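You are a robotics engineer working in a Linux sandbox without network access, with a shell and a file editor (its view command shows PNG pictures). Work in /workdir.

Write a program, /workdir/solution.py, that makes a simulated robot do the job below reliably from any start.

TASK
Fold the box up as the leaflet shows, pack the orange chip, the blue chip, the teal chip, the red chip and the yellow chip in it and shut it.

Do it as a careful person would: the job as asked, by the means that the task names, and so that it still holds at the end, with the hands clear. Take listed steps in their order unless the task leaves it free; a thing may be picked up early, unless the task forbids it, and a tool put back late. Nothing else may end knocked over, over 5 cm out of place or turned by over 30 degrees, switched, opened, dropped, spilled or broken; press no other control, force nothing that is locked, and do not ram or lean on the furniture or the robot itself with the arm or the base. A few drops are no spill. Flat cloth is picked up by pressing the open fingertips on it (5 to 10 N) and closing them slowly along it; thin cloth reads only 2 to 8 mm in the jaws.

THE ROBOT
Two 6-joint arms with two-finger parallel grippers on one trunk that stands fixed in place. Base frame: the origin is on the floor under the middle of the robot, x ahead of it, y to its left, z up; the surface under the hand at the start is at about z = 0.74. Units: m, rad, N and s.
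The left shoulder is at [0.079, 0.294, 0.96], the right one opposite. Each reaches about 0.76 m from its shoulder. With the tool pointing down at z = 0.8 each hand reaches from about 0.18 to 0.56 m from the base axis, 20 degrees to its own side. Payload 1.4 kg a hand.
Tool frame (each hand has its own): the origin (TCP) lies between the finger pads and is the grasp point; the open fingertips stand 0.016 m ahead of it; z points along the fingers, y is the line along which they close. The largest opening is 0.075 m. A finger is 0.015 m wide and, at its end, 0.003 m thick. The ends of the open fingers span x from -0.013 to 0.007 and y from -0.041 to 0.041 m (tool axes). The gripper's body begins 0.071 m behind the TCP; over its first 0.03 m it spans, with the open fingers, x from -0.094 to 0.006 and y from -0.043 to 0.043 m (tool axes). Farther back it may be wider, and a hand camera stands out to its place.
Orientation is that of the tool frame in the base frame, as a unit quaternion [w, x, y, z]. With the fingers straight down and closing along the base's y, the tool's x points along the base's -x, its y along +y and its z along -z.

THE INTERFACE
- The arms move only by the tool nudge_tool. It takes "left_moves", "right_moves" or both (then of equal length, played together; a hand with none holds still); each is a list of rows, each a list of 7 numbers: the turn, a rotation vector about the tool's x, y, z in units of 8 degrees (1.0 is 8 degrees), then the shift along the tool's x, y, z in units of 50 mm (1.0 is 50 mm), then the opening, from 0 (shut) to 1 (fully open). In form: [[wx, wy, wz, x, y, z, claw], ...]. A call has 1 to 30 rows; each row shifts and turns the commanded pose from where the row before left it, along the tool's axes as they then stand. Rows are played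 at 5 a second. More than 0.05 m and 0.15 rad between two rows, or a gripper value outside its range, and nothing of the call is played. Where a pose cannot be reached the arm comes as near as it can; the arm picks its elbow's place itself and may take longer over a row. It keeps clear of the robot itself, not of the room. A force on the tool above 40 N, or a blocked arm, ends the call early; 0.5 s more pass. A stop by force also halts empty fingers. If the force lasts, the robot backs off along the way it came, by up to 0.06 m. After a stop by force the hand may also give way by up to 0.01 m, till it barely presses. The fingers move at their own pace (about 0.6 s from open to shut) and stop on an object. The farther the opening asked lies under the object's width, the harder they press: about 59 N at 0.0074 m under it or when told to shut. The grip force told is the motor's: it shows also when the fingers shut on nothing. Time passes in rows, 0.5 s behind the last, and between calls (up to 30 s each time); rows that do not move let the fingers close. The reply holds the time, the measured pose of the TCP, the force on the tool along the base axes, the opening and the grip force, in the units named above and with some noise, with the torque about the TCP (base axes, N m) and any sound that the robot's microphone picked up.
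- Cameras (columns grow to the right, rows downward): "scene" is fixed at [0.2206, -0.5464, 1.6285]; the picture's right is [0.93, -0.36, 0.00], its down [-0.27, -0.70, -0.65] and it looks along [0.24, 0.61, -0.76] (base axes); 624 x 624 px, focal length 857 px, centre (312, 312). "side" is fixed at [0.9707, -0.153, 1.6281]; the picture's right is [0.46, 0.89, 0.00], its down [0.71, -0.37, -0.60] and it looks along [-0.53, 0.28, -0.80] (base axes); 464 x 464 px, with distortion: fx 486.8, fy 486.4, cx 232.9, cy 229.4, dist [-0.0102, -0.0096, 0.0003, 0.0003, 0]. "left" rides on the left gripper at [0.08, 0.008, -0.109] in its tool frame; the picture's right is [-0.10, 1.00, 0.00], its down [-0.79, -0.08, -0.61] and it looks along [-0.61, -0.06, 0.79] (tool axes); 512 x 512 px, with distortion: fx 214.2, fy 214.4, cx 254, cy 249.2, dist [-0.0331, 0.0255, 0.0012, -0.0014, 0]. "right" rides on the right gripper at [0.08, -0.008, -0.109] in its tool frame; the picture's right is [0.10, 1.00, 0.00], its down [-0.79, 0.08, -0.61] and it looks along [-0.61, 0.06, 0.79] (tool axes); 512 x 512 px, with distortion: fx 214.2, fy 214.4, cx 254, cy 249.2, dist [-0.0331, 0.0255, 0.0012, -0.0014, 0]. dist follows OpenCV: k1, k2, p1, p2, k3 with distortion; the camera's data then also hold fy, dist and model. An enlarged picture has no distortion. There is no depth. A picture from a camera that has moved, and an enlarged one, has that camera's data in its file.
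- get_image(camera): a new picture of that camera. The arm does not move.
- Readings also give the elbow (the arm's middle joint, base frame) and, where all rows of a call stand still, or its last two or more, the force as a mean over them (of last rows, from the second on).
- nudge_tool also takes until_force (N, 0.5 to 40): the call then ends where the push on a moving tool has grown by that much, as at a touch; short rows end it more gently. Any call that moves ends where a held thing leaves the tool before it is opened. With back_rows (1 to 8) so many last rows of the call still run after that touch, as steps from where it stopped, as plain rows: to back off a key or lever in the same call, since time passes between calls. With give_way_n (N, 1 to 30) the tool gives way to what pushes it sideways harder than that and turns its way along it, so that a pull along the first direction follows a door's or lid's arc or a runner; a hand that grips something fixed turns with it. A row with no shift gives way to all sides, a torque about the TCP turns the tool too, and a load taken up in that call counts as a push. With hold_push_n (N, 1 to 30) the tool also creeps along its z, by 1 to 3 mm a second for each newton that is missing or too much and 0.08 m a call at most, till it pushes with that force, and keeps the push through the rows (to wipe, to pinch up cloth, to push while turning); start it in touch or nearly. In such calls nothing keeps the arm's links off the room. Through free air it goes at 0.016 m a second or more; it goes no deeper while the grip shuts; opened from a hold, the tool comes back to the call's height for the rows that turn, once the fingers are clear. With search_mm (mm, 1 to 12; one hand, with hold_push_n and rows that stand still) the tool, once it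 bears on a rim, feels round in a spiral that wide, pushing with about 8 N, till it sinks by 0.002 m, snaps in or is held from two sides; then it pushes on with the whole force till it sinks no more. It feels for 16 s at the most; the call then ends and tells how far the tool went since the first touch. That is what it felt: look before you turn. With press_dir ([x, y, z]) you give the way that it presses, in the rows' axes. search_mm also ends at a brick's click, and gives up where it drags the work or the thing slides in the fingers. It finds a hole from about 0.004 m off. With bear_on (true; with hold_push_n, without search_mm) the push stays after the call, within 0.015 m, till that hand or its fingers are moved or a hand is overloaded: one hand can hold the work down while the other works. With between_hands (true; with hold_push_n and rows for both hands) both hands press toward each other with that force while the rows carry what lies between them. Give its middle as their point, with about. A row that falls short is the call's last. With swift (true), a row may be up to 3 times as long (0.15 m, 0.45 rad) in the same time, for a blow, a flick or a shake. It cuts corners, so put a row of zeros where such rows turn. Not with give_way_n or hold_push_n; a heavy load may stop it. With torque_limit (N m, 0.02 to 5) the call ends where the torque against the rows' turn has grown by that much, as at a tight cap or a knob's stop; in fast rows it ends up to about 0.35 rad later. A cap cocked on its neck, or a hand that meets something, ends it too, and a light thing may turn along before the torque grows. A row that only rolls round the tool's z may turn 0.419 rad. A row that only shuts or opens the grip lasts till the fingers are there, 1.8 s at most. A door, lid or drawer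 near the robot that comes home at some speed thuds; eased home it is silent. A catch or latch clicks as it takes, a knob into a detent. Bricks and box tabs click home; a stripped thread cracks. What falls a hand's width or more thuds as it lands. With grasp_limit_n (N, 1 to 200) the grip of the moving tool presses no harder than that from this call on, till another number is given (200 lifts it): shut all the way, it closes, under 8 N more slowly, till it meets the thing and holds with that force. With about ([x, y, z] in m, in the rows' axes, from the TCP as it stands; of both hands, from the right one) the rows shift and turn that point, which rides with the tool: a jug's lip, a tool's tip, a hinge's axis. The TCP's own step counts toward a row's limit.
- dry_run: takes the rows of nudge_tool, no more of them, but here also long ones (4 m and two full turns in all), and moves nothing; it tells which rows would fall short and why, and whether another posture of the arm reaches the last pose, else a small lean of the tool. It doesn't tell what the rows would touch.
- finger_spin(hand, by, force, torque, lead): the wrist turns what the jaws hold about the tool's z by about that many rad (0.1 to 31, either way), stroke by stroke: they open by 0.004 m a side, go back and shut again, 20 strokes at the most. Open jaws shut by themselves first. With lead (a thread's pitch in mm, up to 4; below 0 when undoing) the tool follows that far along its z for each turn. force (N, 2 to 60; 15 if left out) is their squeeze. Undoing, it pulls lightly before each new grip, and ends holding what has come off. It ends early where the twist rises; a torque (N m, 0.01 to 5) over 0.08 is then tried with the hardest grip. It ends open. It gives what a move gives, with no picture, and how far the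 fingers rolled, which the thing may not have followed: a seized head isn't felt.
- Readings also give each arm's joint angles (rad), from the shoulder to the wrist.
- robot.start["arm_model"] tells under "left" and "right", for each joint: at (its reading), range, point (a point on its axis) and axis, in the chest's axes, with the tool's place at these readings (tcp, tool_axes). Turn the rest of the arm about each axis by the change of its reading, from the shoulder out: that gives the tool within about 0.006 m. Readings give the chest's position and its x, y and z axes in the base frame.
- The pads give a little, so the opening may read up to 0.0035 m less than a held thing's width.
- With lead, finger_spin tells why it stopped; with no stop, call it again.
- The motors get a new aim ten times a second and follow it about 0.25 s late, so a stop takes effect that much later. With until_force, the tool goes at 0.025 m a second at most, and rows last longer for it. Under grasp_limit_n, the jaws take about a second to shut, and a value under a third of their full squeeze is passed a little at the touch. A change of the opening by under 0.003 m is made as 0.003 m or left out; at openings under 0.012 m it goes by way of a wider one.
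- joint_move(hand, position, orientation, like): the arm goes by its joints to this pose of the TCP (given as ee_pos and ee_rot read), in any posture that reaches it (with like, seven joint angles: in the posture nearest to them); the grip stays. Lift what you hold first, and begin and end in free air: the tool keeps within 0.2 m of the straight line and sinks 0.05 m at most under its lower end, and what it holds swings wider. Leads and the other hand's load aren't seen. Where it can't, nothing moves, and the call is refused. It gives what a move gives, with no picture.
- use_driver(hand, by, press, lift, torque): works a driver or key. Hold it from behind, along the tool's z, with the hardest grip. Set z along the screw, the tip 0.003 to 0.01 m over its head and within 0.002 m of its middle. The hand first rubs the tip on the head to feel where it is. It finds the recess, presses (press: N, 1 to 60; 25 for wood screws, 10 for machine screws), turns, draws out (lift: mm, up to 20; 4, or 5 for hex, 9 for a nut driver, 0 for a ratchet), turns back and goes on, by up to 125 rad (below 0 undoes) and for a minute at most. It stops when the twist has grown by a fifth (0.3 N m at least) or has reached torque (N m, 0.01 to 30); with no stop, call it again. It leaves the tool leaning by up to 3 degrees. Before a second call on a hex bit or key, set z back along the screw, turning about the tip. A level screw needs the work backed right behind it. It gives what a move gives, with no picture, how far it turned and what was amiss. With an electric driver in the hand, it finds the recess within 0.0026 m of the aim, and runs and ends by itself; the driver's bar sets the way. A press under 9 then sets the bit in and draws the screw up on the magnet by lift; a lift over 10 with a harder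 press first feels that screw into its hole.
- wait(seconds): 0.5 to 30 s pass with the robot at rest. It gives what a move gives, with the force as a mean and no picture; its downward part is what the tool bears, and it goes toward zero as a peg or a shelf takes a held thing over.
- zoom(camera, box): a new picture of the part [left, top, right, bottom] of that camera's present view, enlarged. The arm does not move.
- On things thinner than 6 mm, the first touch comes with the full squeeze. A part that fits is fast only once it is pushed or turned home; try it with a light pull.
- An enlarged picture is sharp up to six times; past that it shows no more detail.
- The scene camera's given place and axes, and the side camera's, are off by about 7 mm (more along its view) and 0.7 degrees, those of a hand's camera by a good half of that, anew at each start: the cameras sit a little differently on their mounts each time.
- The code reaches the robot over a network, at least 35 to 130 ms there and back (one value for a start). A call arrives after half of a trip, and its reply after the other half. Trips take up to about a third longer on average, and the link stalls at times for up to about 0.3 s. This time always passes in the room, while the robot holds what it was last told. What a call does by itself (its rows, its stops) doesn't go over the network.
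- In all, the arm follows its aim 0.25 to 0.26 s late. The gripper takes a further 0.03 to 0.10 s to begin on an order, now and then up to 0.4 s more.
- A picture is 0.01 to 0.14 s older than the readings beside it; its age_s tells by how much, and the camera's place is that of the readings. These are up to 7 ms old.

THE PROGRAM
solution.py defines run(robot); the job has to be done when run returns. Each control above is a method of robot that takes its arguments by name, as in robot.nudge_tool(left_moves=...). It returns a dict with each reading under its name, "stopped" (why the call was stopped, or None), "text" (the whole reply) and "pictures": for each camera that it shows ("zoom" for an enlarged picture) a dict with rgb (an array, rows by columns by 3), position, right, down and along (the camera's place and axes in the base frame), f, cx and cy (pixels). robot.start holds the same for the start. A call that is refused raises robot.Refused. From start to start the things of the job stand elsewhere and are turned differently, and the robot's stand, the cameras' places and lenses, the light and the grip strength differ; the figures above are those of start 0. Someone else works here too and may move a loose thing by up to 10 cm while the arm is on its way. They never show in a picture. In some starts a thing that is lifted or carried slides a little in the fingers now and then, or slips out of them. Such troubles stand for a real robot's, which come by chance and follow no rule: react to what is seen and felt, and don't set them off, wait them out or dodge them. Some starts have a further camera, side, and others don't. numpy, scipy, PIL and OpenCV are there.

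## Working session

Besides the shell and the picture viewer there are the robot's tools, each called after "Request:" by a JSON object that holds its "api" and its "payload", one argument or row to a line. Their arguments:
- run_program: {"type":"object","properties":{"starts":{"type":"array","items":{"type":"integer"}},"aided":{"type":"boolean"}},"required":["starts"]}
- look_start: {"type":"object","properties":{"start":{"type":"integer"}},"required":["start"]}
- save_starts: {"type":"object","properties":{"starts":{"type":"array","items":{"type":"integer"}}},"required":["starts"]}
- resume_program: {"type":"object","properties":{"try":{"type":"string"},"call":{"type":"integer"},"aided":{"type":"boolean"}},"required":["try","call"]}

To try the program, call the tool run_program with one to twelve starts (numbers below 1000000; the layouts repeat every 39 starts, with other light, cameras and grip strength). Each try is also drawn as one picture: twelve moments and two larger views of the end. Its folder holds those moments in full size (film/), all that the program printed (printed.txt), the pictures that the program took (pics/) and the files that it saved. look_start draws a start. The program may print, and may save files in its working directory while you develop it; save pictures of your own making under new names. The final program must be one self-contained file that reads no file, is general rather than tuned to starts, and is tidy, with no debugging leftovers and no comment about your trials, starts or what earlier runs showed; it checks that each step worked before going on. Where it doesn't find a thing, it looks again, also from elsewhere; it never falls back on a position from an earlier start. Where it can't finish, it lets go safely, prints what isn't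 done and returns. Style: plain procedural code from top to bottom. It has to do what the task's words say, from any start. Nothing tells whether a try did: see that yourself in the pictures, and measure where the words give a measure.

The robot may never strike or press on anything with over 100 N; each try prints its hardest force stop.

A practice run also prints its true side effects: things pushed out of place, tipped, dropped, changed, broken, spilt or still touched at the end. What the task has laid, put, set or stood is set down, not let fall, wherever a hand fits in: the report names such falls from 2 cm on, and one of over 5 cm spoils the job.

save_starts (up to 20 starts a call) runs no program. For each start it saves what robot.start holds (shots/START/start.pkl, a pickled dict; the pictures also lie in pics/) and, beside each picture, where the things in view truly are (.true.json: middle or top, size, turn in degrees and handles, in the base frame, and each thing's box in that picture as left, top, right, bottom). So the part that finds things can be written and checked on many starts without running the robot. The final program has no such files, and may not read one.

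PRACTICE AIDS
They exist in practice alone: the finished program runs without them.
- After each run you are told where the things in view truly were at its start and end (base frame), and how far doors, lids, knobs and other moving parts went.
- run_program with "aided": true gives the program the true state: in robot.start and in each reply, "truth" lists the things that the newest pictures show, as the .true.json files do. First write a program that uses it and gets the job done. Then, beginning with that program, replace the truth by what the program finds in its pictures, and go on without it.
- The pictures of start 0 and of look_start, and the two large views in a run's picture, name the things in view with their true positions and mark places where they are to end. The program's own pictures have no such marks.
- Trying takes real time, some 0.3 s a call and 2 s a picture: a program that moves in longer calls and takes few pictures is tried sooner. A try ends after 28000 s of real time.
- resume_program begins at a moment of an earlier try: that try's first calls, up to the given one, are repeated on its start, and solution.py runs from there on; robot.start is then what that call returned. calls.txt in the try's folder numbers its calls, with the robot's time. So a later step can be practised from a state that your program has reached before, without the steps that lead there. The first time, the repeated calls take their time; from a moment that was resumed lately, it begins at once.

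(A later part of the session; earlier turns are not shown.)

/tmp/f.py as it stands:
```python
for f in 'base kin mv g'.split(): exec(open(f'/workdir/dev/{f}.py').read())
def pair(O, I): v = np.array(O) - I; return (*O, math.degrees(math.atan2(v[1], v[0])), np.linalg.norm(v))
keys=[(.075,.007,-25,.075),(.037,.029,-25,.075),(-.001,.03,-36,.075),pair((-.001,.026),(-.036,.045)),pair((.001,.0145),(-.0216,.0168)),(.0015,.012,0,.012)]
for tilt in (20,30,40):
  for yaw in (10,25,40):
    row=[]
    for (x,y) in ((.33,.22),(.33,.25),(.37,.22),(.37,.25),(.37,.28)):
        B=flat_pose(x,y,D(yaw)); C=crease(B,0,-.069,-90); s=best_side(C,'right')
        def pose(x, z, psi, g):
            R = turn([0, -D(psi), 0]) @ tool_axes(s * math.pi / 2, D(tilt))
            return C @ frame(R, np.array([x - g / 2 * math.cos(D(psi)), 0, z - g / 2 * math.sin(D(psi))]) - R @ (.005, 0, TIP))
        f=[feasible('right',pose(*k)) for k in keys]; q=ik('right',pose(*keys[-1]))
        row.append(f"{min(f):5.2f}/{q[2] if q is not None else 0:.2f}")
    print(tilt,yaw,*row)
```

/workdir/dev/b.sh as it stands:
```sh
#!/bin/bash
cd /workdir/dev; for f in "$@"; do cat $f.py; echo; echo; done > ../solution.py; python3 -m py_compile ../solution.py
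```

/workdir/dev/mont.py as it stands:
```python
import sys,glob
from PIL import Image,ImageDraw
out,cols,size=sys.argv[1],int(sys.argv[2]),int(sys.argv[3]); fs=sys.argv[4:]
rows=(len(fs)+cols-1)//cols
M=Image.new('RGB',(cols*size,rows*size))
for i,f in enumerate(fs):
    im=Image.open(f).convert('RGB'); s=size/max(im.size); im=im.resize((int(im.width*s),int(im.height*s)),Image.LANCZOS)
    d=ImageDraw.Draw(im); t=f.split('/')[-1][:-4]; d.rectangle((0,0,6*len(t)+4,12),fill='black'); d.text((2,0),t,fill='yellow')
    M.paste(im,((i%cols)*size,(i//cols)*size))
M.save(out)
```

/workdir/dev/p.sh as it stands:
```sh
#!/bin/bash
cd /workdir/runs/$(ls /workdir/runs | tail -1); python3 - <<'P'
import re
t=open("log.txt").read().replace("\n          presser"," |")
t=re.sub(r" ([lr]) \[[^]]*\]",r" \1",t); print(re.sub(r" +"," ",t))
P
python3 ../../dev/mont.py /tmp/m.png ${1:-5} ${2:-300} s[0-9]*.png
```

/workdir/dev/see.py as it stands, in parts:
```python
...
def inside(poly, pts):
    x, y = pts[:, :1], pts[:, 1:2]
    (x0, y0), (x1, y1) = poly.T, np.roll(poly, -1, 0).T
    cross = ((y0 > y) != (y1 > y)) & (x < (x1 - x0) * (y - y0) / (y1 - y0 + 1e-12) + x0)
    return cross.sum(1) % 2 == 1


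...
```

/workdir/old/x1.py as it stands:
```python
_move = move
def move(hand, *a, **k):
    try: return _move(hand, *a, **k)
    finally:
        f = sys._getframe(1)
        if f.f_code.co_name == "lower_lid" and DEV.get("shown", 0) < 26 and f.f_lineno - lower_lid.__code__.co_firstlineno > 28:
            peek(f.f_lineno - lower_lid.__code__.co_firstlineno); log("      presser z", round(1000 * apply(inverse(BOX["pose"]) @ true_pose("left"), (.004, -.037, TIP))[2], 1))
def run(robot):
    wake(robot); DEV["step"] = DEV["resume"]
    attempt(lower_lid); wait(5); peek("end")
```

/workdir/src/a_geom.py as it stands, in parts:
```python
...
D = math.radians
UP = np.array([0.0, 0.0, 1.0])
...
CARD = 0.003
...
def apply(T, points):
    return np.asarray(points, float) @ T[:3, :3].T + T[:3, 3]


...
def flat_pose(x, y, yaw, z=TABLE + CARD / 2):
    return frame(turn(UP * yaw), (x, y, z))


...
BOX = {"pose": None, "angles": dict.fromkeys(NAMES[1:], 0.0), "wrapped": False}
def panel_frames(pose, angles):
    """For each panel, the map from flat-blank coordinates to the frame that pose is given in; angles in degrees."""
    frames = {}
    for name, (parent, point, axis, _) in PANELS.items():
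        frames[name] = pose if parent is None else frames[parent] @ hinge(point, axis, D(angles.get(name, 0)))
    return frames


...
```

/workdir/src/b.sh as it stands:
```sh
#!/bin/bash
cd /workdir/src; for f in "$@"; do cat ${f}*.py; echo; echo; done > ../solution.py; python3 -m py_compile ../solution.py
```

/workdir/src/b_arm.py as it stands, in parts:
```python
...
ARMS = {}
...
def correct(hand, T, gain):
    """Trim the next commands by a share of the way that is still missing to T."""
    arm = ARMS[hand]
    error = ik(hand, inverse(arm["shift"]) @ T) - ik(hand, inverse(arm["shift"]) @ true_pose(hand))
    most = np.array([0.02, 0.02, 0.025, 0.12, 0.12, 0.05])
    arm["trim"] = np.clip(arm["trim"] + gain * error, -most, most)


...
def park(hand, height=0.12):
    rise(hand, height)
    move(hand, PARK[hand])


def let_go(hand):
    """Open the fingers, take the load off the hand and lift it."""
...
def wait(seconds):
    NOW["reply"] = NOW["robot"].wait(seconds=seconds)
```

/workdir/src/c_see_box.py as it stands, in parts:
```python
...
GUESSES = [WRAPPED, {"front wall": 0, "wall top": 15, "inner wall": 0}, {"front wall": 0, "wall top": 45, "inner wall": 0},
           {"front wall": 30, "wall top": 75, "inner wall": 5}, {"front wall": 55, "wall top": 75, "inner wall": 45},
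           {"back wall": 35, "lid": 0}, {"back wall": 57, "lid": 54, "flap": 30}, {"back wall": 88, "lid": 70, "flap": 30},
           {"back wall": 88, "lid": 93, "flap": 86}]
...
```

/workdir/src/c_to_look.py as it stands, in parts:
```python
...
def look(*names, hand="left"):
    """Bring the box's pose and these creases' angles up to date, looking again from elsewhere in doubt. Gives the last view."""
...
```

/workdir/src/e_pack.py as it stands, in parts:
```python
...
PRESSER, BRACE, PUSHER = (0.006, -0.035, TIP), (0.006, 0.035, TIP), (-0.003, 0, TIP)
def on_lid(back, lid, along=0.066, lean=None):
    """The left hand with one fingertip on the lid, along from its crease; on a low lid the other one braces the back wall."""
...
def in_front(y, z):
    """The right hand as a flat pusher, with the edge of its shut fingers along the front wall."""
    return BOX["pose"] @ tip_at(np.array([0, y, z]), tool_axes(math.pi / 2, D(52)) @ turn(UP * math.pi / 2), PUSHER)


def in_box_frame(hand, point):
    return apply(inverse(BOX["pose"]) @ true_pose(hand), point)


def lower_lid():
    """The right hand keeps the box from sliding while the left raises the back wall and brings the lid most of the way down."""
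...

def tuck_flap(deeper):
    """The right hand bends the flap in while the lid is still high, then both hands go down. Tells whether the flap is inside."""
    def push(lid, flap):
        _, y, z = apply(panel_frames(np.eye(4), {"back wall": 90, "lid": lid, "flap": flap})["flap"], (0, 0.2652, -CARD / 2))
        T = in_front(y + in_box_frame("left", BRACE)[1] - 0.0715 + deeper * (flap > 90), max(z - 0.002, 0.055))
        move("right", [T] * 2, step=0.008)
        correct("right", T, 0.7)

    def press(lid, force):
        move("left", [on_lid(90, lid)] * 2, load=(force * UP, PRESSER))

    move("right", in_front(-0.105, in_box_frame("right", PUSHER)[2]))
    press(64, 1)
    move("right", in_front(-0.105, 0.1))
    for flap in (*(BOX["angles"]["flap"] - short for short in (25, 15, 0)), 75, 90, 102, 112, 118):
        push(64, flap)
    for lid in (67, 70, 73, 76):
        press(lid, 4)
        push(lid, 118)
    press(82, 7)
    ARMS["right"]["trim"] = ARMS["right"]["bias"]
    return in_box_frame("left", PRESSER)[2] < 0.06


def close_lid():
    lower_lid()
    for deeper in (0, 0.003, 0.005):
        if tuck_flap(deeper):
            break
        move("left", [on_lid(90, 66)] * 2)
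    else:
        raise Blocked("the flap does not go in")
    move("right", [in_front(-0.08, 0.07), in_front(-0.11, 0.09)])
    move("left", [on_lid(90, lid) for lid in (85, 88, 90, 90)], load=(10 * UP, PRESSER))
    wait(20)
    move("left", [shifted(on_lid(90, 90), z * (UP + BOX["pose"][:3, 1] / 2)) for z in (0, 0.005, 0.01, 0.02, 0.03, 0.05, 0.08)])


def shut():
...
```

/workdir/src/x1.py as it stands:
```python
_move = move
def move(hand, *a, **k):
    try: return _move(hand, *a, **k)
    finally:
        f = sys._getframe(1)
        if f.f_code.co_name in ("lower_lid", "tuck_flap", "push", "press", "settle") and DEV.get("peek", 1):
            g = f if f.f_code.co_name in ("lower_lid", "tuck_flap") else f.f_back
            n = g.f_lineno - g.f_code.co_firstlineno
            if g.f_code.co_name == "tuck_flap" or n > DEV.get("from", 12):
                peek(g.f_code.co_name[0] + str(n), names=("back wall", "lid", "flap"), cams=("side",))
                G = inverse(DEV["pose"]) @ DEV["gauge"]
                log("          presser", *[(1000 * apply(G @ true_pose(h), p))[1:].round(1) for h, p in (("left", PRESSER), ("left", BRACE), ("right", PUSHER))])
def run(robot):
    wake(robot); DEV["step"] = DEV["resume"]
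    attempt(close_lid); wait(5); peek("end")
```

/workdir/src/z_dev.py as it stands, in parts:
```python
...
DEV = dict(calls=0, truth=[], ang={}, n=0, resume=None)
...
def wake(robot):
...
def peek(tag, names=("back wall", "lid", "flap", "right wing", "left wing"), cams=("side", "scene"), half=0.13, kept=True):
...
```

Request:
{"api": "resume_program", "payload": {
  "try": "099_start50",
  "call": 883,
  "aided": true
}}

```text
start 50: the program ran to its end; ended at 1814 s after 56 calls; force stops 0; side effects: none; picture: runs/104_start50/film.png
truly, at the start (base frame, m): box middle [0.516, 0.326, 0.741], turned -19.0 degrees; orange chip middle [0.418, 0.0, 0.757], turned -73.0 degrees; box inside top [0.517, 0.328, 0.743], turned -19.0 degrees; blue chip middle [0.483, -0.076, 0.757], turned -78.0 degrees; teal chip middle [0.503, 0.022, 0.757], turned -76.0 degrees; red chip middle [0.568, -0.055, 0.757], turned -72.0 degrees; yellow chip middle [0.589, 0.043, 0.757], turned -79.0 degrees; box left front ear middle [0.373, 0.277, 0.741], turned to -0.0 degrees (shut 90.0, open 0.0); box left side middle [0.404, 0.366, 0.741], turned to 0.0 degrees (shut 90.0, open 0.0); box front wall middle [0.486, 0.24, 0.741], turned to -0.0 degrees (shut 90.0, open 0.0); box wall top middle [0.477, 0.215, 0.741], turned to -0.0 degrees (shut 90.0, open 0.0); box inner wall middle [0.469, 0.191, 0.741], turned to 0.0 degrees (shut 90.0, open 0.0); box left back ear middle [0.434, 0.452, 0.741], turned to 0.0 degrees (shut 90.0, open 0.0); box back wall middle [0.547, 0.413, 0.741], turned to -0.0 degrees (shut 90.0, open 0.0); box left lid wing middle [0.474, 0.533, 0.741], turned to 0.0 degrees (shut 90.0, open 0.0); box right front ear middle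 [0.597, 0.198, 0.741], turned to -0.0 degrees (shut 90.0, open 0.0)
truly, at the end (base frame, m): box middle [0.375, 0.197, 0.741], turned -26.0 degrees; orange chip middle [0.337, 0.255, 0.751], turned -29.0 degrees; box inside top [0.376, 0.198, 0.743], turned -26.0 degrees; blue chip middle [0.444, 0.205, 0.751], turned -24.0 degrees; teal chip middle [0.391, 0.229, 0.751], turned -26.0 degrees; red chip middle [0.337, 0.195, 0.751], turned -26.0 degrees; yellow chip middle [0.397, 0.165, 0.751], turned -26.0 degrees; box wall top middle [0.346, 0.138, 0.787], turned to 85.1 degrees (shut 90.0, open 0.0); box front wall middle [0.344, 0.135, 0.764], turned to 89.4 degrees (shut 90.0, open 0.0); box inner wall middle [0.348, 0.141, 0.765], turned to 94.1 degrees (shut 90.0, open 0.0); box back wall middle [0.406, 0.259, 0.764], turned to 89.2 degrees (shut 90.0, open 0.0); box lid flap middle [0.349, 0.144, 0.762], turned to 86.2 degrees (shut 90.0, open 0.0); box lid middle [0.378, 0.202, 0.783], turned to 93.8 degrees (shut 90.0, open 0.0); box left front ear middle [0.285, 0.168, 0.764], turned to 89.6 degrees (shut 90.0, open 0.0); box left back ear middle [0.34, 0.287, 0.764], turned to 89.5 degrees (shut 90.0, open 0.0); box right back ear middle [0.468, 0.224, 0.764], turned to 89.5 degrees (shut 90.0, open 0.0)
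truly, parts that move: box left front ear turns from 90 (shut) to 0 (open) degrees: -0 at the start, -0 to 89.6 on the way, 89.6 at the end; box left side turns from 90 (shut) to 0 (open) degrees: 0 at the start, 0 to 89.5 on the way, 89.5 at the end; box front wall turns from 90 (shut) to 0 (open) degrees: -0 at the start, -0 to 89.4 on the way, 89.4 at the end; box wall top turns from 90 (shut) to 0 (open) degrees: -0 at the start, -0 to 85.1 on the way, 85.1 at the end; box inner wall turns from 90 (shut) to 0 (open) degrees: 0 at the start, 0 to 94.4 on the way, 94.1 at the end; box left back ear turns from 90 (shut) to 0 (open) degrees: 0 at the start, 0 to 91.2 on the way, 89.5 at the end; box back wall turns from 90 (shut) to 0 (open) degrees: -0 at the start, -0 to 90.6 on the way, 89.2 at the end; box left lid wing turns from 90 (shut) to 0 (open) degrees: 0 at the start, 0 to 88.7 on the way, 88.4 at the end
```

```bash
/workdir/dev/p.sh 5 260
```

```text
resume dt 0.09999999999990905
 l13 bw=90.6 ll=64.1 ff=60.0 box [370. 194.] -26 l [-1. 2. -0.] r [-0. 5. -3.] | [12.9 73.3] [70.7 33.9] [-70.8 24.1]
 t11 bw=90.6 ll=64.2 ff=60.0 box [370. 194.] -26 l [-1. 2. -0.] r [ -2. 16. -14.] | [12.6 73.4] [70.3 33.8] [-105.3 19.1]
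 t12 bw=90.6 ll=65.9 ff=60.0 box [370. 193.] -26 l [ 0. 1. -2.] r [ -2. 15. -12.] | [13.2 72. ] [70.9 32.3] [-103.6 21. ]
 t13 bw=90.6 ll=66.1 ff=60.0 box [370. 193.] -26 l [ 1. 0. -3.] r [-1. 11. -7.] | [12.6 71.1] [70.3 31.5] [-100.2 103.5]
 t15 bw=90.5 ll=66.1 ff=60.0 box [370. 193.] -26 l [ 1. 1. -3.] r [-0. 1. 0.] | [12.9 71.2] [70.6 31.5] [-66. 109.3]
 t15 bw=90.5 ll=66.1 ff=60.0 box [370. 193.] -26 l [ 1. 1. -3.] r [-1. 1. 1.] | [12.9 71.2] [70.6 31.6] [-68.5 101.8]
 t15 bw=90.5 ll=66.1 ff=60.0 box [370. 193.] -26 l [ 1. 0. -3.] r [-0. 1. 0.] | [12.7 71.4] [70.4 31.7] [-70.6 90.5]
 t15 bw=90.5 ll=66.3 ff=66.9 box [370. 193.] -26 l [ 1. 0. -3.] r [-1. 4. -3.] | [12.7 71.4] [70.4 31.7] [-66.6 77.1]
 t15 bw=90.4 ll=66.3 ff=75.8 box [370. 193.] -26 l [ 1. 0. -3.] r [-0. -1. -1.] | [12.6 71.3] [70.2 31.5] [-64.3 73.9]
 t15 bw=88.4 ll=68.8 ff=86.5 box [370. 193.] -26 l [ 1. 1. -3.] r [ 0. -1. -2.] | [13.3 71.2] [71. 31.6] [-58.5 72.2]
 t15 bw=84.7 ll=74.2 ff=91.7 box [370. 194.] -26 l [ 2. 1. -4.] r [ 0. -1. -1.] | [14.2 69.6] [72.5 30.8] [-50.8 76.3]
 t15 bw=84.7 ll=74.1 ff=103.6 box [371. 194.] -26 l [ 2. 1. -5.] r [-1. 0. -3.] | [14.4 69.5] [72.7 30.7] [-49.7 71.6]
 t17 bw=85.1 ll=76.3 ff=103.8 box [371. 195.] -26 l [ 2. 1. -2.] r [-1. 1. -3.] | [12.3 67.5] [71.7 30.4] [-51.5 70. ]
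 t18 bw=85.1 ll=76.7 ff=102.7 box [371. 195.] -26 l [ 2. 1. -2.] r [-1. -2. -2.] | [12.3 66.9] [71.9 30.1] [-53.1 64.3]
 t17 bw=85.5 ll=78.6 ff=103.0 box [371. 195.] -26 l [ 1. 2. -1.] r [-1. 0. -4.] | [11.1 64.6] [71.6 29.5] [-53.3 62.7]
 t18 bw=85.7 ll=80.0 ff=102.4 box [373. 197.] -26 l [ 2. 1. -2.] r [-1. -2. -2.] | [ 9.8 62.8] [70.9 28.5] [-55.5 59.6]
 t17 bw=85.9 ll=81.8 ff=99.4 box [373. 197.] -26 l [ 2. 2. -3.] r [-1. -1. -4.] | [ 9. 60.9] [70.8 28. ] [-56.3 57.8]
 t18 bw=86.2 ll=84.6 ff=91.2 box [376. 201.] -26 l [ 2. 3. -4.] r [-2. -3. -1.] | [ 8.5 57.7] [71.2 26.7] [-57.8 56.8]
 t17 bw=87.4 ll=86.1 ff=91.5 box [376. 200.] -26 l [ 3. 2. -4.] r [-1. 4. -3.] | [ 7. 54.9] [70.8 26.1] [-43.3 73.4]
 t18 bw=87.4 ll=86.1 ff=91.5 box [376. 200.] -26 l [ 3. 2. -4.] r [-1. 4. -2.] | [ 6.9 54.8] [70.7 26.1] [-37.9 73.3]
 t19 bw=90.0 ll=90.9 ff=89.3 box [375. 200.] -26 l [ 5. -0. -5.] r [-1. 4. -2.] | [ 4.7 46.7] [69.8 20.9] [-37.4 73.3]
 end bw=89.2 ll=93.8 ff=86.2 rw=86.7? lw=88.4 box [375. 197.] -26 l [ 1. 1. -4.] r [-1. 9. -6.]
```

```bash
cd /workdir/src; python3 - <<'E'
s=open('e_pack.py').read()
a=s.index("def tuck_flap(deeper):"); b=s.index("def close_lid():")
new='''def tuck_flap(deeper):
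    """The right hand bends the flap in while the lid is still high, then both hands go down. Tells whether the flap is inside."""
    def held():
        """How far the box has given way, and the lid's angle, by where the left hand's fingertips are."""
        slack, (_, y, z) = in_box_frame("left", BRACE)[1] - 0.0705, in_box_frame("left", PRESSER)
        return slack, math.degrees(math.atan2(0.069 + slack - y, z - 0.0465))

    def push(flap):
        slack, lid = held()
        _, y, z = apply(panel_frames(np.eye(4), {"back wall": 90, "lid": lid, "flap": flap})["flap"], (0, 0.2652, -CARD / 2))
        T = in_front(y + slack - 0.001 + deeper * (flap > 90), max(z - 0.002, 0.054))
        move("right", [T] * 2, step=0.008)
        correct("right", T, 0.7)

    move("right", in_front(-0.105, in_box_frame("right", PUSHER)[2]))
    for _ in range(2):
        correct("left", on_lid(90, 64), 0.7)
        move("left", [on_lid(90, 64)] * 2)
    move("right", in_front(-0.105, 0.1))
    for flap in (*(BOX["angles"]["flap"] - short for short in (25, 15, 0)), 75, 90, 102, 112, 118):
        push(flap)
    for lid in np.arange(66, 84, 2.5):
        if held()[1] < 75:
            move("left", [on_lid(90, lid)] * 2, load=(2 * UP, PRESSER))
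            push(118)
    move("left", [on_lid(90, 82)] * 3, load=(6 * UP, PRESSER))
    ARMS["left"]["trim"], ARMS["right"]["trim"] = ARMS["left"]["bias"], ARMS["right"]["bias"]
    return held()[1] > 78


'''
s=s[:a]+new+s[b:]
s=s.replace("""            break
        move("left", [on_lid(90, 66)] * 2)
""","""            break
        move("left", [on_lid(90, 68)] * 2)
""")
open('e_pack.py','w').write(s)
E
sed -i 's/if g.f_code.co_name == "tuck_flap" or/if g.f_code.co_name == "tuck_flap" and n > DEV.get("t", 15) or g.f_code.co_name == "lower_lid" and/' x1.py
./b.sh a_ b_ c_ d_ e_ z_ x1
```

```text
(no output)
```

Request:
{"api": "resume_program", "payload": {
  "try": "099_start50",
  "call": 883,
  "aided": true
}}

```text
start 50: the program ran to its end; ended at 1815 s after 57 calls; force stops 0; side effects: none; picture: runs/105_start50/film.png
truly, at the start (base frame, m): box middle [0.516, 0.326, 0.741], turned -19.0 degrees; orange chip middle [0.418, 0.0, 0.757], turned -73.0 degrees; box inside top [0.517, 0.328, 0.743], turned -19.0 degrees; blue chip middle [0.483, -0.076, 0.757], turned -78.0 degrees; teal chip middle [0.503, 0.022, 0.757], turned -76.0 degrees; red chip middle [0.568, -0.055, 0.757], turned -72.0 degrees; yellow chip middle [0.589, 0.043, 0.757], turned -79.0 degrees; box left front ear middle [0.373, 0.277, 0.741], turned to -0.0 degrees (shut 90.0, open 0.0); box left side middle [0.404, 0.366, 0.741], turned to 0.0 degrees (shut 90.0, open 0.0); box front wall middle [0.486, 0.24, 0.741], turned to -0.0 degrees (shut 90.0, open 0.0); box wall top middle [0.477, 0.215, 0.741], turned to -0.0 degrees (shut 90.0, open 0.0); box inner wall middle [0.469, 0.191, 0.741], turned to 0.0 degrees (shut 90.0, open 0.0); box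 left back ear middle [0.434, 0.452, 0.741], turned to 0.0 degrees (shut 90.0, open 0.0); box back wall middle [0.547, 0.413, 0.741], turned to -0.0 degrees (shut 90.0, open 0.0); box left lid wing middle [0.474, 0.533, 0.741], turned to 0.0 degrees (shut 90.0, open 0.0); box right front ear middle [0.597, 0.198, 0.741], turned to -0.0 degrees (shut 90.0, open 0.0)
truly, at the end (base frame, m): box middle [0.37, 0.193, 0.741], turned -26.0 degrees; orange chip middle [0.332, 0.252, 0.751], turned -29.0 degrees; box inside top [0.371, 0.194, 0.743], turned -26.0 degrees; blue chip middle [0.439, 0.201, 0.751], turned -25.0 degrees; teal chip middle [0.386, 0.226, 0.751], turned -26.0 degrees; red chip middle [0.332, 0.192, 0.751], turned -26.0 degrees; yellow chip middle [0.392, 0.162, 0.751], turned -26.0 degrees; box wall top middle [0.341, 0.134, 0.787], turned to 85.0 degrees (shut 90.0, open 0.0); box front wall middle [0.339, 0.131, 0.764], turned to 89.4 degrees (shut 90.0, open 0.0); box inner wall middle [0.343, 0.137, 0.765], turned to 94.0 degrees (shut 90.0, open 0.0); box back wall middle [0.401, 0.256, 0.764], turned to 87.6 degrees (shut 90.0, open 0.0); box lid flap middle [0.345, 0.141, 0.762], turned to 84.3 degrees (shut 90.0, open 0.0); box lid middle [0.373, 0.199, 0.783], turned to 95.3 degrees (shut 90.0, open 0.0); box left front ear middle [0.28, 0.164, 0.764], turned to 89.6 degrees (shut 90.0, open 0.0); box left back ear middle [0.335, 0.284, 0.764], turned to 89.4 degrees (shut 90.0, open 0.0); box right back ear middle [0.463, 0.221, 0.764], turned to 89.4 degrees (shut 90.0, open 0.0)
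truly, parts that move: box left front ear turns from 90 (shut) to 0 (open) degrees: -0 at the start, -0 to 89.6 on the way, 89.6 at the end; box left side turns from 90 (shut) to 0 (open) degrees: 0 at the start, 0 to 89 on the way, 89 at the end; box front wall turns from 90 (shut) to 0 (open) degrees: -0 at the start, -0 to 89.4 on the way, 89.4 at the end; box wall top turns from 90 (shut) to 0 (open) degrees: -0 at the start, -0 to 85 on the way, 85 at the end; box inner wall turns from 90 (shut) to 0 (open) degrees: 0 at the start, 0 to 94.4 on the way, 94 at the end; box left back ear turns from 90 (shut) to 0 (open) degrees: 0 at the start, 0 to 91.6 on the way, 89.4 at the end; box back wall turns from 90 (shut) to 0 (open) degrees: -0 at the start, -0 to 90.6 on the way, 87.6 at the end; box left lid wing turns from 90 (shut) to 0 (open) degrees: 0 at the start, 0 to 88.7 on the way, 88.2 at the end
```

```bash
/workdir/dev/p.sh 5 260
```

```text
resume dt 0.09999999999990905
 l13 bw=90.6 ll=65.3 ff=60.0 box [370. 193.] -26 l [-1. 2. -1.] r [-0. 2. -1.] | [12.8 71.6] [71.1 32.9] [-70.5 25.1]
 t17 bw=90.5 ll=64.5 ff=60.0 box [370. 193.] -26 l [-0. 2. -2.] r [ -2. 14. -11.] | [11.4 73.7] [69.1 34.1] [-103.6 22.3]
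 t17 bw=90.5 ll=64.3 ff=60.0 box [370. 192.] -26 l [ 1. 1. -4.] r [ -2. 13. -11.] | [11.3 73.4] [69. 33.8] [-102.7 22.4]
 t18 bw=90.5 ll=64.3 ff=60.0 box [370. 192.] -26 l [ 1. 1. -4.] r [-1. 9. -6.] | [11.3 73.5] [68.9 33.8] [-100. 102.9]
 t20 bw=90.5 ll=64.3 ff=60.0 box [370. 192.] -26 l [ 1. 1. -4.] r [-0. -0. 1.] | [11.2 73.5] [68.8 33.8] [-68.8 108.3]
 t20 bw=90.5 ll=64.3 ff=60.0 box [370. 192.] -26 l [ 1. 1. -4.] r [-0. 1. 0.] | [11.2 73.5] [68.8 33.7] [-70.5 100. ]
 t20 bw=90.5 ll=64.3 ff=60.0 box [370. 192.] -26 l [ 1. 1. -4.] r [-0. 2. -1.] | [11.1 73.5] [68.7 33.7] [-73. 89.1]
 t20 bw=90.5 ll=64.4 ff=67.7 box [370. 192.] -26 l [ 1. 1. -4.] r [ 0. -2. 2.] | [11.1 73.5] [68.7 33.7] [-69. 79.1]
 t20 bw=90.5 ll=64.4 ff=80.7 box [370. 192.] -26 l [ 1. 1. -4.] r [ 1. -4. 2.] | [11.1 73.5] [68.7 33.7] [-63.7 75.5]
 t20 bw=90.3 ll=64.6 ff=93.9 box [370. 192.] -26 l [ 1. 0. -4.] r [ 0. 0. -1.] | [11.2 73.4] [68.8 33.6] [-57.8 72.9]
 t20 bw=88.2 ll=67.0 ff=101.6 box [370. 192.] -26 l [ 1. 1. -4.] r [-1. 2. -2.] | [12.6 73.1] [70.3 33.5] [-52.5 74.5]
 t20 bw=85.8 ll=69.7 ff=105.3 box [370. 192.] -26 l [ 1. 2. -4.] r [-0. 1. -2.] | [13.5 72.7] [71.4 33.3] [-49.5 73.6]
 t23 bw=84.7 ll=74.2 ff=103.1 box [370. 192.] -26 l [ 2. 1. -4.] r [-0. 0. -2.] | [12.4 69.7] [71.1 31.5] [-50.1 72.8]
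 t24 bw=84.8 ll=74.5 ff=101.3 box [370. 192.] -26 l [ 2. 1. -4.] r [-0. -3. 1.] | [12.3 69.3] [71.1 31.3] [-52. 66.1]
 t23 bw=85.1 ll=76.2 ff=102.3 box [370. 192.] -26 l [ 1. 2. -4.] r [-0. -2. 0.] | [11.4 67.1] [71.2 30.6] [-52.2 65.5]
 t24 bw=85.1 ll=76.3 ff=104.1 box [370. 192.] -26 l [ 1. 2. -4.] r [-1. -3. 0.] | [11.5 67.1] [71.3 30.6] [-52.3 60.8]
 t23 bw=85.4 ll=77.7 ff=104.8 box [370. 192.] -26 l [ 1. 2. -3.] r [-1. -1. -1.] | [10.6 65.4] [71.2 30.4] [-52.2 59.8]
 t24 bw=85.4 ll=77.9 ff=105.1 box [370. 192.] -26 l [ 1. 2. -4.] r [-1. -1. -1.] | [10.6 65.3] [71.2 30.3] [-52.8 55.8]
 t23 bw=85.7 ll=79.7 ff=106.0 box [370. 192.] -26 l [ 1. 2. -2.] r [-1. -1. -2.] | [ 9.2 63.1] [70.8 29.8] [-53.2 55. ]
 t24 bw=85.8 ll=80.5 ff=106.5 box [370. 192.] -26 l [ 1. 2. -3.] r [-1. -3. -0.] | [ 9.1 62.2] [70.9 29.3] [-53.6 52.7]
 t25 bw=87.2 ll=90.5 ff=88.6 box [370. 193.] -26 l [ 4. -0. -5.] r [-1. 4. -3.] | [ 6.2 49.9] [70.4 22. ] [-45.9 62.3]
 end bw=87.6 ll=95.3 ff=84.3 rw=86.7? lw=88.2? box [370. 193.] -26 l [ 4. -0. -8.] r [-1. 7. -4.]
```

```bash
cd /workdir/src; cat > x2.py <<'E'
def run(robot):
    wake(robot); DEV["step"] = DEV["resume"]; DEV["peek"] = 0
    lower_lid(); move("left", [on_lid(90, 76)] * 3); wait(3)
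    for h in ("right", "left"): let_go(h)
    park("left"); BOX["angles"].update(GUESSES[-1]); look("back wall", "lid", "flap", hand="right")
    DEV.update(peek=1, t=19); DEV["from"] = 8
    BOX["pose"] = BOX["pose"] @ flat_pose(0.003, -0.003, D(3), 0); ARMS["right"]["level"] += 0.003
    shut(); peek("end")
E
./b.sh a_ b_ c_ d_ e_ z_ x1 x2
```

```text
(no output)
```

Request:
{"api": "resume_program", "payload": {
  "try": "099_start50",
  "call": 883,
  "aided": true
}}

```text
start 50: the program crashed; ended at 2005 s after 208 calls; force stops 0; side effects: none; picture: runs/106_start50/film.png
truly, at the start (base frame, m): box middle [0.516, 0.326, 0.741], turned -19.0 degrees; orange chip middle [0.418, 0.0, 0.757], turned -73.0 degrees; box inside top [0.517, 0.328, 0.743], turned -19.0 degrees; blue chip middle [0.483, -0.076, 0.757], turned -78.0 degrees; teal chip middle [0.503, 0.022, 0.757], turned -76.0 degrees; red chip middle [0.568, -0.055, 0.757], turned -72.0 degrees; yellow chip middle [0.589, 0.043, 0.757], turned -79.0 degrees; box left front ear middle [0.373, 0.277, 0.741], turned to -0.0 degrees (shut 90.0, open 0.0); box left side middle [0.404, 0.366, 0.741], turned to 0.0 degrees (shut 90.0, open 0.0); box front wall middle [0.486, 0.24, 0.741], turned to -0.0 degrees (shut 90.0, open 0.0); box wall top middle [0.477, 0.215, 0.741], turned to -0.0 degrees (shut 90.0, open 0.0); box inner wall middle [0.469, 0.191, 0.741], turned to 0.0 degrees (shut 90.0, open 0.0); box left back ear middle [0.434, 0.452, 0.741], turned to 0.0 degrees (shut 90.0, open 0.0); box back wall middle [0.547, 0.413, 0.741], turned to -0.0 degrees (shut 90.0, open 0.0); box left lid wing middle [0.474, 0.533, 0.741], turned to 0.0 degrees (shut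 90.0, open 0.0); box right front ear middle [0.597, 0.198, 0.741], turned to -0.0 degrees (shut 90.0, open 0.0)
truly, at the end (base frame, m): box middle [0.372, 0.187, 0.741], turned -28.0 degrees; orange chip middle [0.335, 0.247, 0.751], turned -30.0 degrees; box inside top [0.372, 0.189, 0.743], turned -28.0 degrees; blue chip middle [0.441, 0.193, 0.751], turned -26.0 degrees; teal chip middle [0.388, 0.219, 0.751], turned -28.0 degrees; red chip middle [0.334, 0.186, 0.751], turned -27.0 degrees; yellow chip middle [0.392, 0.155, 0.751], turned -28.0 degrees; box wall top middle [0.341, 0.129, 0.787], turned to 85.3 degrees (shut 90.0, open 0.0); box front wall middle [0.34, 0.126, 0.764], turned to 89.4 degrees (shut 90.0, open 0.0); box inner wall middle [0.343, 0.132, 0.765], turned to 93.8 degrees (shut 90.0, open 0.0); box lid flap middle [0.401, 0.243, 0.911], turned to -60.6 degrees (shut 90.0, open 0.0); box left lid wing middle [0.316, 0.281, 0.834], turned to 88.0 degrees (shut 90.0, open 0.0); box lid middle [0.406, 0.253, 0.837], turned to 58.3 degrees (shut 90.0, open 0.0); box left side middle [0.286, 0.232, 0.764], turned to 89.7 degrees (shut 90.0, open 0.0); box right lid wing middle [0.48, 0.195, 0.834], turned to 87.0 degrees (shut 90.0, open 0.0); box right side middle [0.457, 0.142, 0.764], turned to 89.7 degrees (shut 90.0, open 0.0)
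truly, parts that move: box left front ear turns from 90 (shut) to 0 (open) degrees: -0 at the start, -0 to -0 on the way, -0 at the end; box left side turns from 90 (shut) to 0 (open) degrees: 0 at the start, 0 to 89.7 on the way, 89.7 at the end; box front wall turns from 90 (shut) to 0 (open) degrees: -0 at the start, -0 to 90.3 on the way, 89.4 at the end; box wall top turns from 90 (shut) to 0 (open) degrees: -0 at the start, -0 to 85.3 on the way, 85.3 at the end; box inner wall turns from 90 (shut) to 0 (open) degrees: 0 at the start, 0 to 94.4 on the way, 93.8 at the end; box left back ear turns from 90 (shut) to 0 (open) degrees: 0 at the start, 0 to 90.1 on the way, 87.5 at the end; box back wall turns from 90 (shut) to 0 (open) degrees: -0 at the start, -0 to 90.6 on the way, 59.2 at the end; box left lid wing turns from 90 (shut) to 0 (open) degrees: 0 at the start, 0 to 88.7 on the way, 88 at the end
Traceback (most recent call last):
  File "solution.py", line 1757, in run
    shut(); peek("end")
    ~~~~^^
  File "solution.py", line 1483, in shut
    raise Stuck("the lid does not stay shut")
<run_path>.Stuck: the lid does not stay shut
```

```bash
/workdir/dev/p.sh 5 260 | cut -c1-200
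```

```text
resume dt 0.09999999999990905
L 903 (bw48? l54/44 f36/2 err-2,4,0)
# 903 [0.365 0.198] -26 fw=89 wt=84 iw=96 bw=48 lid=54 flap=36 rs=89 rfe=90 rbe=73 rw=91 ls=89 lfe=90 lbe=85 lw=94 | true lfe=90 ls=89 fw=89 wt=85 iw=94 lbe=86 bw=74 lw=89 rfe=90 lid=44 flap=2 rw=87 r
 l9 bw=50.2 ll=43.5 ff=2.4 box [371. 194.] -26 l [-0. 1. -2.] r [-1. 0. 0.] | [117.6 76.6] [185.7 61.8] [-70.5 24.9]
 l10 bw=50.2 ll=43.5 ff=2.4? box [371. 194.] -26 l [-0. 1. -1.] r [-1. 1. -0.] | [118.6 38.9] [186.9 24.3] [-70.4 24.9]
 l11 bw=90.5 ll=44.0 ff=2.4? box [371. 194.] -26 l [ 2. 2. -6.] r [-1. 2. -1.] | [70.2 45.7] [139. 33.1] [-70.4 24.4]
 l12 bw=89.7 ll=58.3 ff=2.9 box [372. 193.] -26 l [ 2. 1. -4.] r [-1. 2. -1.] | [20.6 77.3] [81.5 42.7] [-70.4 23.7]
 l13 bw=90.5 ll=63.9 ff=3.0 box [372. 193.] -26 l [ 0. 1. -0.] r [-1. 2. -1.] | [14.7 73.5] [73.2 35. ] [-70.3 23.7]
 t20 bw=89.6 ll=64.7 ff=-6.9 box [372. 193.] -26 l [ 2. 1. -4.] r [ 1. -1. 0.] | [13.1 74.5] [70.5 34.6] [-69. 107.7]
 t20 bw=89.7 ll=64.7 ff=-4.4 box [372. 193.] -26 l [ 2. 1. -4.] r [ 1. -1. 1.] | [12.9 74.6] [70.3 34.7] [-69.1 105. ]
 t20 bw=89.7 ll=64.7 ff=2.0 box [372. 193.] -26 l [ 2. 1. -4.] r [ 1. -0. 0.] | [12.9 74.6] [70.3 34.7] [-69.1 98.1]
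 t20 bw=89.8 ll=64.7 ff=2.0 box [372. 193.] -26 l [ 2. 1. -4.] r [ 1. -3. 2.] | [12.9 74.6] [70.3 34.7] [-64.9 83.6]
 t20 bw=89.8 ll=64.7 ff=2.0 box [372. 193.] -26 l [ 2. 0. -4.] r [ 0. 0. -0.] | [12.6 74.5] [70. 34.5] [-57.8 80.3]
 t20 bw=89.8 ll=64.5 ff=1.9 box [372. 193.] -26 l [ 2. 0. -4.] r [ 0. -2. 1.] | [12.6 74.5] [70. 34.5] [-56.2 76.9]
 t20 bw=89.7 ll=64.4 ff=-9.0 box [372. 193.] -26 l [ 2. 1. -4.] r [ 1. -1. 1.] | [12.6 74.6] [70. 34.6] [-49.1 79.2]
 t20 bw=89.7 ll=64.4 ff=-11.7 box [372. 193.] -26 l [ 2. 1. -4.] r [ 0. 3. -2.] | [12.6 74.6] [70. 34.6] [-45.9 77.7]
 t23 bw=90.5 ll=64.5 ff=-16.2 box [372. 193.] -26 l [ 2. 1. -1.] r [ 0. 3. -3.] | [10.7 73.8] [68.5 34.3] [-46.2 77. ]
 t24 bw=90.5 ll=64.8 ff=-11.2 box [372. 193.] -26 l [ 2. 0. -2.] r [-0. 6. -4.] | [10.7 73.6] [68.5 34.2] [-49.3 74.4]
 t23 bw=90.5 ll=66.7 ff=-18.8 box [371. 193.] -26 l [ 2. 0. -2.] r [-0. 5. -4.] | [ 9.8 71.8] [68.6 33.9] [-49.6 73.7]
 t24 bw=90.5 ll=67.5 ff=-17.7 box [371. 193.] -26 l [ 3. -0. -2.] r [-0. 4. -3.] | [ 9.6 70.9] [68.6 33.3] [-51. 71.1]
 t23 bw=90.5 ll=69.3 ff=-23.7 box [371. 192.] -26 l [ 2. 0. -1.] r [-0. 5. -4.] | [ 9.1 69.1] [69.1 33. ] [-50.6 70. ]
 t24 bw=90.5 ll=70.0 ff=-18.0 box [371. 192.] -26 l [ 2. -0. -1.] r [ 0. 1. -1.] | [ 9.1 68.5] [69.1 32.6] [-54. 64.8]
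 t23 bw=90.5 ll=72.0 ff=-25.0 box [371. 192.] -26 l [ 2. -0. -1.] r [-0. 2. -2.] | [ 7.8 66.4] [68.7 32.1] [-54.3 64.2]
 t24 bw=90.5 ll=72.7 ff=-23.7 box [371. 192.] -26 l [ 2. -0. -2.] r [-0. 0. -0.] | [ 7.8 65.7] [68.8 31.5] [-54.6 59.9]
 t23 bw=90.5 ll=74.7 ff=-30.9 box [371. 192.] -26 l [ 2. 0. -1.] r [-0. 0. -0.] | [ 6.8 63.5] [68.6 30.6] [-54.5 60.1]
 t24 bw=90.5 ll=75.5 ff=-28.6 box [371. 192.] -26 l [ 3. -0. -2.] r [-0. 1. -1.] | [ 7. 62.6] [68.9 30.1] [-55. 53.7]
 t25 bw=90.5 ll=82.4 ff=-48.4 box [371. 192.] -26 l [ 3. -1. -0.] r [-0. 3. -3.] | [ 5.4 54.7] [68.9 25.4] [-55.6 51.5]
L 967 close_lid(bw53? l54 f53/-6)
# 967 [0.368 0.191] -26 fw=89 wt=84 iw=96 bw=53 lid=54 flap=53 rs=89 rfe=90 rbe=73 rw=93 ls=89 lfe=90 lbe=85 lw=94 | true lfe=90 ls=89 fw=89 wt=85 iw=94 lbe=90 bw=59 lw=89 rfe=90 lid=53 flap=-6 rw=87 
 l9 bw=51.7 ll=52.9 ff=-5.8 box [373. 192.] -26 l [-0. 0. -1.] r [-1. 5. -4.] | [112.6 79.9] [181. 65.2] [-70.9 22.3]
 l10 bw=51.7 ll=52.9 ff=-5.8? box [373. 192.] -26 l [ 1. -0. -1.] r [-1. 5. -4.] | [112.9 40.7] [181.3 26.3] [-70.9 22.3]
 l11 bw=89.9 ll=52.9 ff=-5.8 box [373. 192.] -26 l [ 3. 1. -8.] r [-1. 5. -4.] | [70.1 46. ] [138.9 33.2] [-70.8 22.1]
 l12 bw=86.3 ll=64.1 ff=-5.3 box [373. 192.] -26 l [ 3. -0. -5.] r [-1. 5. -4.] | [18.8 76.7] [79.5 41.7] [-70.8 22. ]
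 l13 bw=86.6 ll=69.9 ff=-5.2 box [373. 192.] -26 l [ 2. -1. -5.] r [-1. 6. -4.] | [13.5 71.9] [71.7 33.1] [-70.8 21.9]
 t20 bw=86.8 ll=69.1 ff=-6.1 box [372. 191.] -26 l [ 5. -1. -9.] r [-0. 1. -0.] | [13.6 73.1] [71.5 33.8] [-66.9 101.5]
 t20 bw=86.9 ll=69.1 ff=-6.1 box [372. 191.] -26 l [ 5. -1. -9.] r [ 0. 2. -1.] | [13.5 73.1] [71.5 33.8] [-68.3 95.8]
 t20 bw=86.9 ll=69.1 ff=-6.1 box [372. 191.] -26 l [ 5. -1. -9.] r [ 0. 2. -1.] | [13.5 73.1] [71.5 33.8] [-68. 88.4]
 t20 bw=86.9 ll=69.0 ff=-6.1 box [372. 191.] -26 l [ 5. -1. -9.] r [ 0. -0. -0.] | [13.4 73.2] [71.4 33.9] [-66.1 77.6]
 t20 bw=86.9 ll=69.0 ff=-6.1 box [372. 191.] -26 l [ 5. -1. -9.] r [-0. 1. -1.] | [13.4 73.2] [71.4 33.9] [-59.3 76. ]
 t20 bw=86.9 ll=69.0 ff=-6.1 box [372. 191.] -26 l [ 5. -1. -9.] r [-0. 1. -1.] | [13.4 73.2] [71.3 33.9] [-53.6 75.9]
 t20 bw=86.8 ll=68.9 ff=-6.9 box [372. 191.] -26 l [ 5. -1. -9.] r [-0. -1. 1.] | [13.4 73.2] [71.3 33.9] [-49.6 76.4]
 t20 bw=84.2 ll=72.0 ff=-6.5 box [372. 191.] -26 l [ 5. -0. -9.] r [ 0. -1. -0.] | [14.2 72.6] [72.3 33.4] [-48.5 73.9]
 t23 bw=84.4 ll=72.6 ff=-9.2 box [372. 191.] -26 l [ 4. 0. -5.] r [-0. -1. 0.] | [13.6 72.2] [72.2 33.9] [-48.5 73.9]
 t24 bw=84.5 ll=73.4 ff=-13.3 box [372. 192.] -26 l [ 4. 0. -6.] r [ 0. -3. 2.] | [13.4 71.1] [72.5 33.5] [-48.5 73.4]
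 t23 bw=84.8 ll=74.7 ff=-20.4 box [372. 192.] -26 l [ 3. 1. -4.] r [ 0. -1. 0.] | [12.1 69.7] [71.9 33.4] [-47.8 73.3]
 t24 bw=85.1 ll=76.6 ff=-20.7 box [372. 193.] -26 l [ 4. 1. -5.] r [ 0. -4. 3.] | [12.1 68.2] [72.2 32.5] [-50.5 67.3]
 t23 bw=85.3 ll=77.5 ff=-24.1 box [372. 193.] -26 l [ 3. 1. -5.] r [-0. -3. 2.] | [11. 66.2] [72.1 31.9] [-50.6 66.2]
 t24 bw=85.8 ll=81.1 ff=-27.3 box [373. 194.] -26 l [ 4. 1. -6.] r [ 0. -4. 2.] | [10.5 65.4] [71.7 31.5] [-54.5 55.9]
 t23 bw=85.8 ll=81.0 ff=-27.4 box [373. 194.] -26 l [ 4. 1. -7.] r [ 0. -4. 2.] | [ 9.5 62.3] [71.7 30.1] [-53.9 56.5]
 t24 bw=86.2 ll=84.3 ff=-37.1 box [373. 195.] -26 l [ 4. 1. -7.] r [-0. -3. 1.] | [ 8.7 62.2] [70.9 30.1] [-53.6 51.3]
 t25 bw=89.4 ll=84.0 ff=-47.9 box [373. 195.] -26 l [ 2. 1. -0.] r [-1. 1. -2.] | [ 4.4 54.9] [68.4 26.6] [-53.3 49.3]
L 1027 close_lid(bw57? l47/53 f6/-6)
# 1027 [0.368 0.19 ] -26 fw=89 wt=84 iw=96 bw=57 lid=47 flap=6 rs=89 rfe=90 rbe=77 rw=93 ls=89 lfe=90 lbe=85 lw=94 | true lfe=90 ls=89 fw=89 wt=85 iw=94 lbe=90 bw=59 lw=88 rfe=90 lid=53 flap=-6 rw=87 
 l9 bw=51.5 ll=52.8 ff=-5.8 box [375. 191.] -26 l [-1. -0. 1.] r [-1. 6. -5.] | [108.1 82.6] [176.5 68.1] [-70.1 24.9]
 l10 bw=51.5 ll=52.8 ff=-5.8? box [375. 191.] -26 l [ 0. -1. 0.] r [-1. 6. -5.] | [108.8 44.1] [177.3 29.6] [-70.1 24.9]
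 l11 bw=90.5 ll=52.9 ff=-5.8 box [375. 191.] -26 l [ 1. 2. -5.] r [-1. 8. -6.] | [68.1 47.6] [136.7 33.7] [-70.1 24.1]
 l12 bw=81.8 ll=62.8 ff=-5.8? box [375. 191.] -26 l [-0. 1. -1.] r [-1. 8. -6.] | [22.4 85. ] [82.9 49.8] [-70.3 23.7]
 l13 bw=86.6 ll=69.2 ff=-5.3 box [375. 191.] -26 l [-1. 1. 0.] r [-1. 8. -6.] | [12.6 73.1] [70.8 34.3] [-70.2 23.7]
 t20 bw=84.7 ll=74.3 ff=-35.4 box [375. 194.] -27 l [ 2. 3. -4.] r [ 0. -4. 3.] | [13.7 71.1] [72.4 33. ] [-67.1 120.5]
 t20 bw=85.9 ll=81.7 ff=-51.0 box [375. 194.] -27 l [ 2. 3. -4.] r [-0. -5. 3.] | [13.2 71.2] [71.8 32.9] [-70.1 104.4]
 t20 bw=86.1 ll=83.1 ff=-52.2 box [375. 194.] -27 l [ 2. 3. -4.] r [-1. -5. 3.] | [13.2 71.2] [71.8 32.9] [-71.3 100.8]
 t20 bw=87.4 ll=95.2 ff=-78.3 box [375. 194.] -27 l [ 2. 2. -4.] r [-0. -7. 4.] | [12.7 71.4] [71.2 33.1] [-66.8 74.6]
 t20 bw=87.4 ll=96.0 ff=-91.3 box [376. 194.] -27 l [ 2. 2. -4.] r [-1. -6. 3.] | [12.1 71.5] [70.7 33.2] [-59.5 74.2]
 t20 bw=87.4 ll=96.1 ff=-100.4 box [376. 194.] -27 l [ 2. 2. -4.] r [-1. -4. 2.] | [12.1 71.5] [70.7 33.2] [-53.8 73.6]
 t20 bw=87.3 ll=94.8 ff=-107.6 box [376. 194.] -27 l [ 2. 2. -4.] r [-1. -5. 4.] | [12.1 71.5] [70.7 33.2] [-47.9 76.7]
 t20 bw=87.4 ll=96.1 ff=-109.2 box [376. 194.] -27 l [ 2. 2. -4.] r [-1. -7. 5.] | [12.1 71.5] [70.7 33.2] [-48.2 73.9]
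 t23 bw=87.4 ll=96.1 ff=-109.4 box [376. 194.] -27 l [ 3. 1. -6.] r [-1. -5. 4.] | [10.8 68.2] [70.1 31. ] [-48. 73.4]
 t24 bw=87.4 ll=96.1 ff=-114.4 box [376. 194.] -27 l [ 3. 1. -5.] r [-1. -3. 5.] | [10.9 68.2] [70.2 31. ] [-44.1 73.3]
 t23 bw=87.4 ll=96.1 ff=-114.5 box [376. 194.] -27 l [ 3. 1. -6.] r [-1. -3. 5.] | [ 9.8 65.7] [70.1 30.1] [-44. 73.3]
 t24 bw=87.2 ll=75.8 ff=-71.6 box [376. 194.] -27 l [ 3. 1. -6.] r [-0. -4. 3.] | [10. 65.4] [70.4 29.9] [-59.1 49.4]
 t23 bw=88.1 ll=75.4 ff=-64.6 box [372. 190.] -27 l [ 3. 0. -5.] r [ 0. -2. 2.] | [10.1 65.7] [70.4 30.2] [-50.2 52.1]
 t24 bw=88.1 ll=75.4 ff=-64.6 box [372. 190.] -27 l [ 3. 0. -5.] r [-0. 5. -4.] | [10.1 65.7] [70.4 30.2] [-51.5 53.8]
 t23 bw=90.5 ll=75.5 ff=-64.6 box [372. 190.] -27 l [ 3. -1. -5.] r [-0. 5. -4.] | [ 7.3 62.7] [68.6 28.9] [-51.5 53.9]
 t24 bw=90.5 ll=75.5 ff=-64.6 box [372. 190.] -27 l [ 3. -1. -6.] r [ 0. 1. -1.] | [ 7.4 62.7] [68.6 28.9] [-54.5 53.9]
 t23 bw=90.5 ll=78.1 ff=-64.6 box [372. 190.] -27 l [ 4. -1. -8.] r [ 0. 0. -0.] | [ 6.7 60. ] [68.7 27.6] [-54.3 54.5]
 t24 bw=90.5 ll=78.1 ff=-64.6 box [372. 190.] -27 l [ 4. -1. -8.] r [-0. 2. -1.] | [ 6.7 60. ] [68.7 27.6] [-51.7 57.3]
 t25 bw=90.5 ll=83.0 ff=-64.5 box [371. 189.] -27 l [ 3. -0. -2.] r [ 0. 1. -1.] | [ 5.8 54.3] [69. 24.2] [-54.5 51.9]
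L 1091 close_lid(bw46? l72/58 f34/-61)
# 1091 [0.366 0.189] -27 fw=89 wt=84 iw=96 bw=46 lid=72 flap=34 rs=89 rfe=90 rbe=77 rw=93 ls=89 lfe=90 lbe=85 lw=94 | true lfe=90 ls=90 fw=89 wt=85 iw=94 lbe=88 bw=59 lw=88 rfe=90 lid=58 flap=-61 rw=8
```

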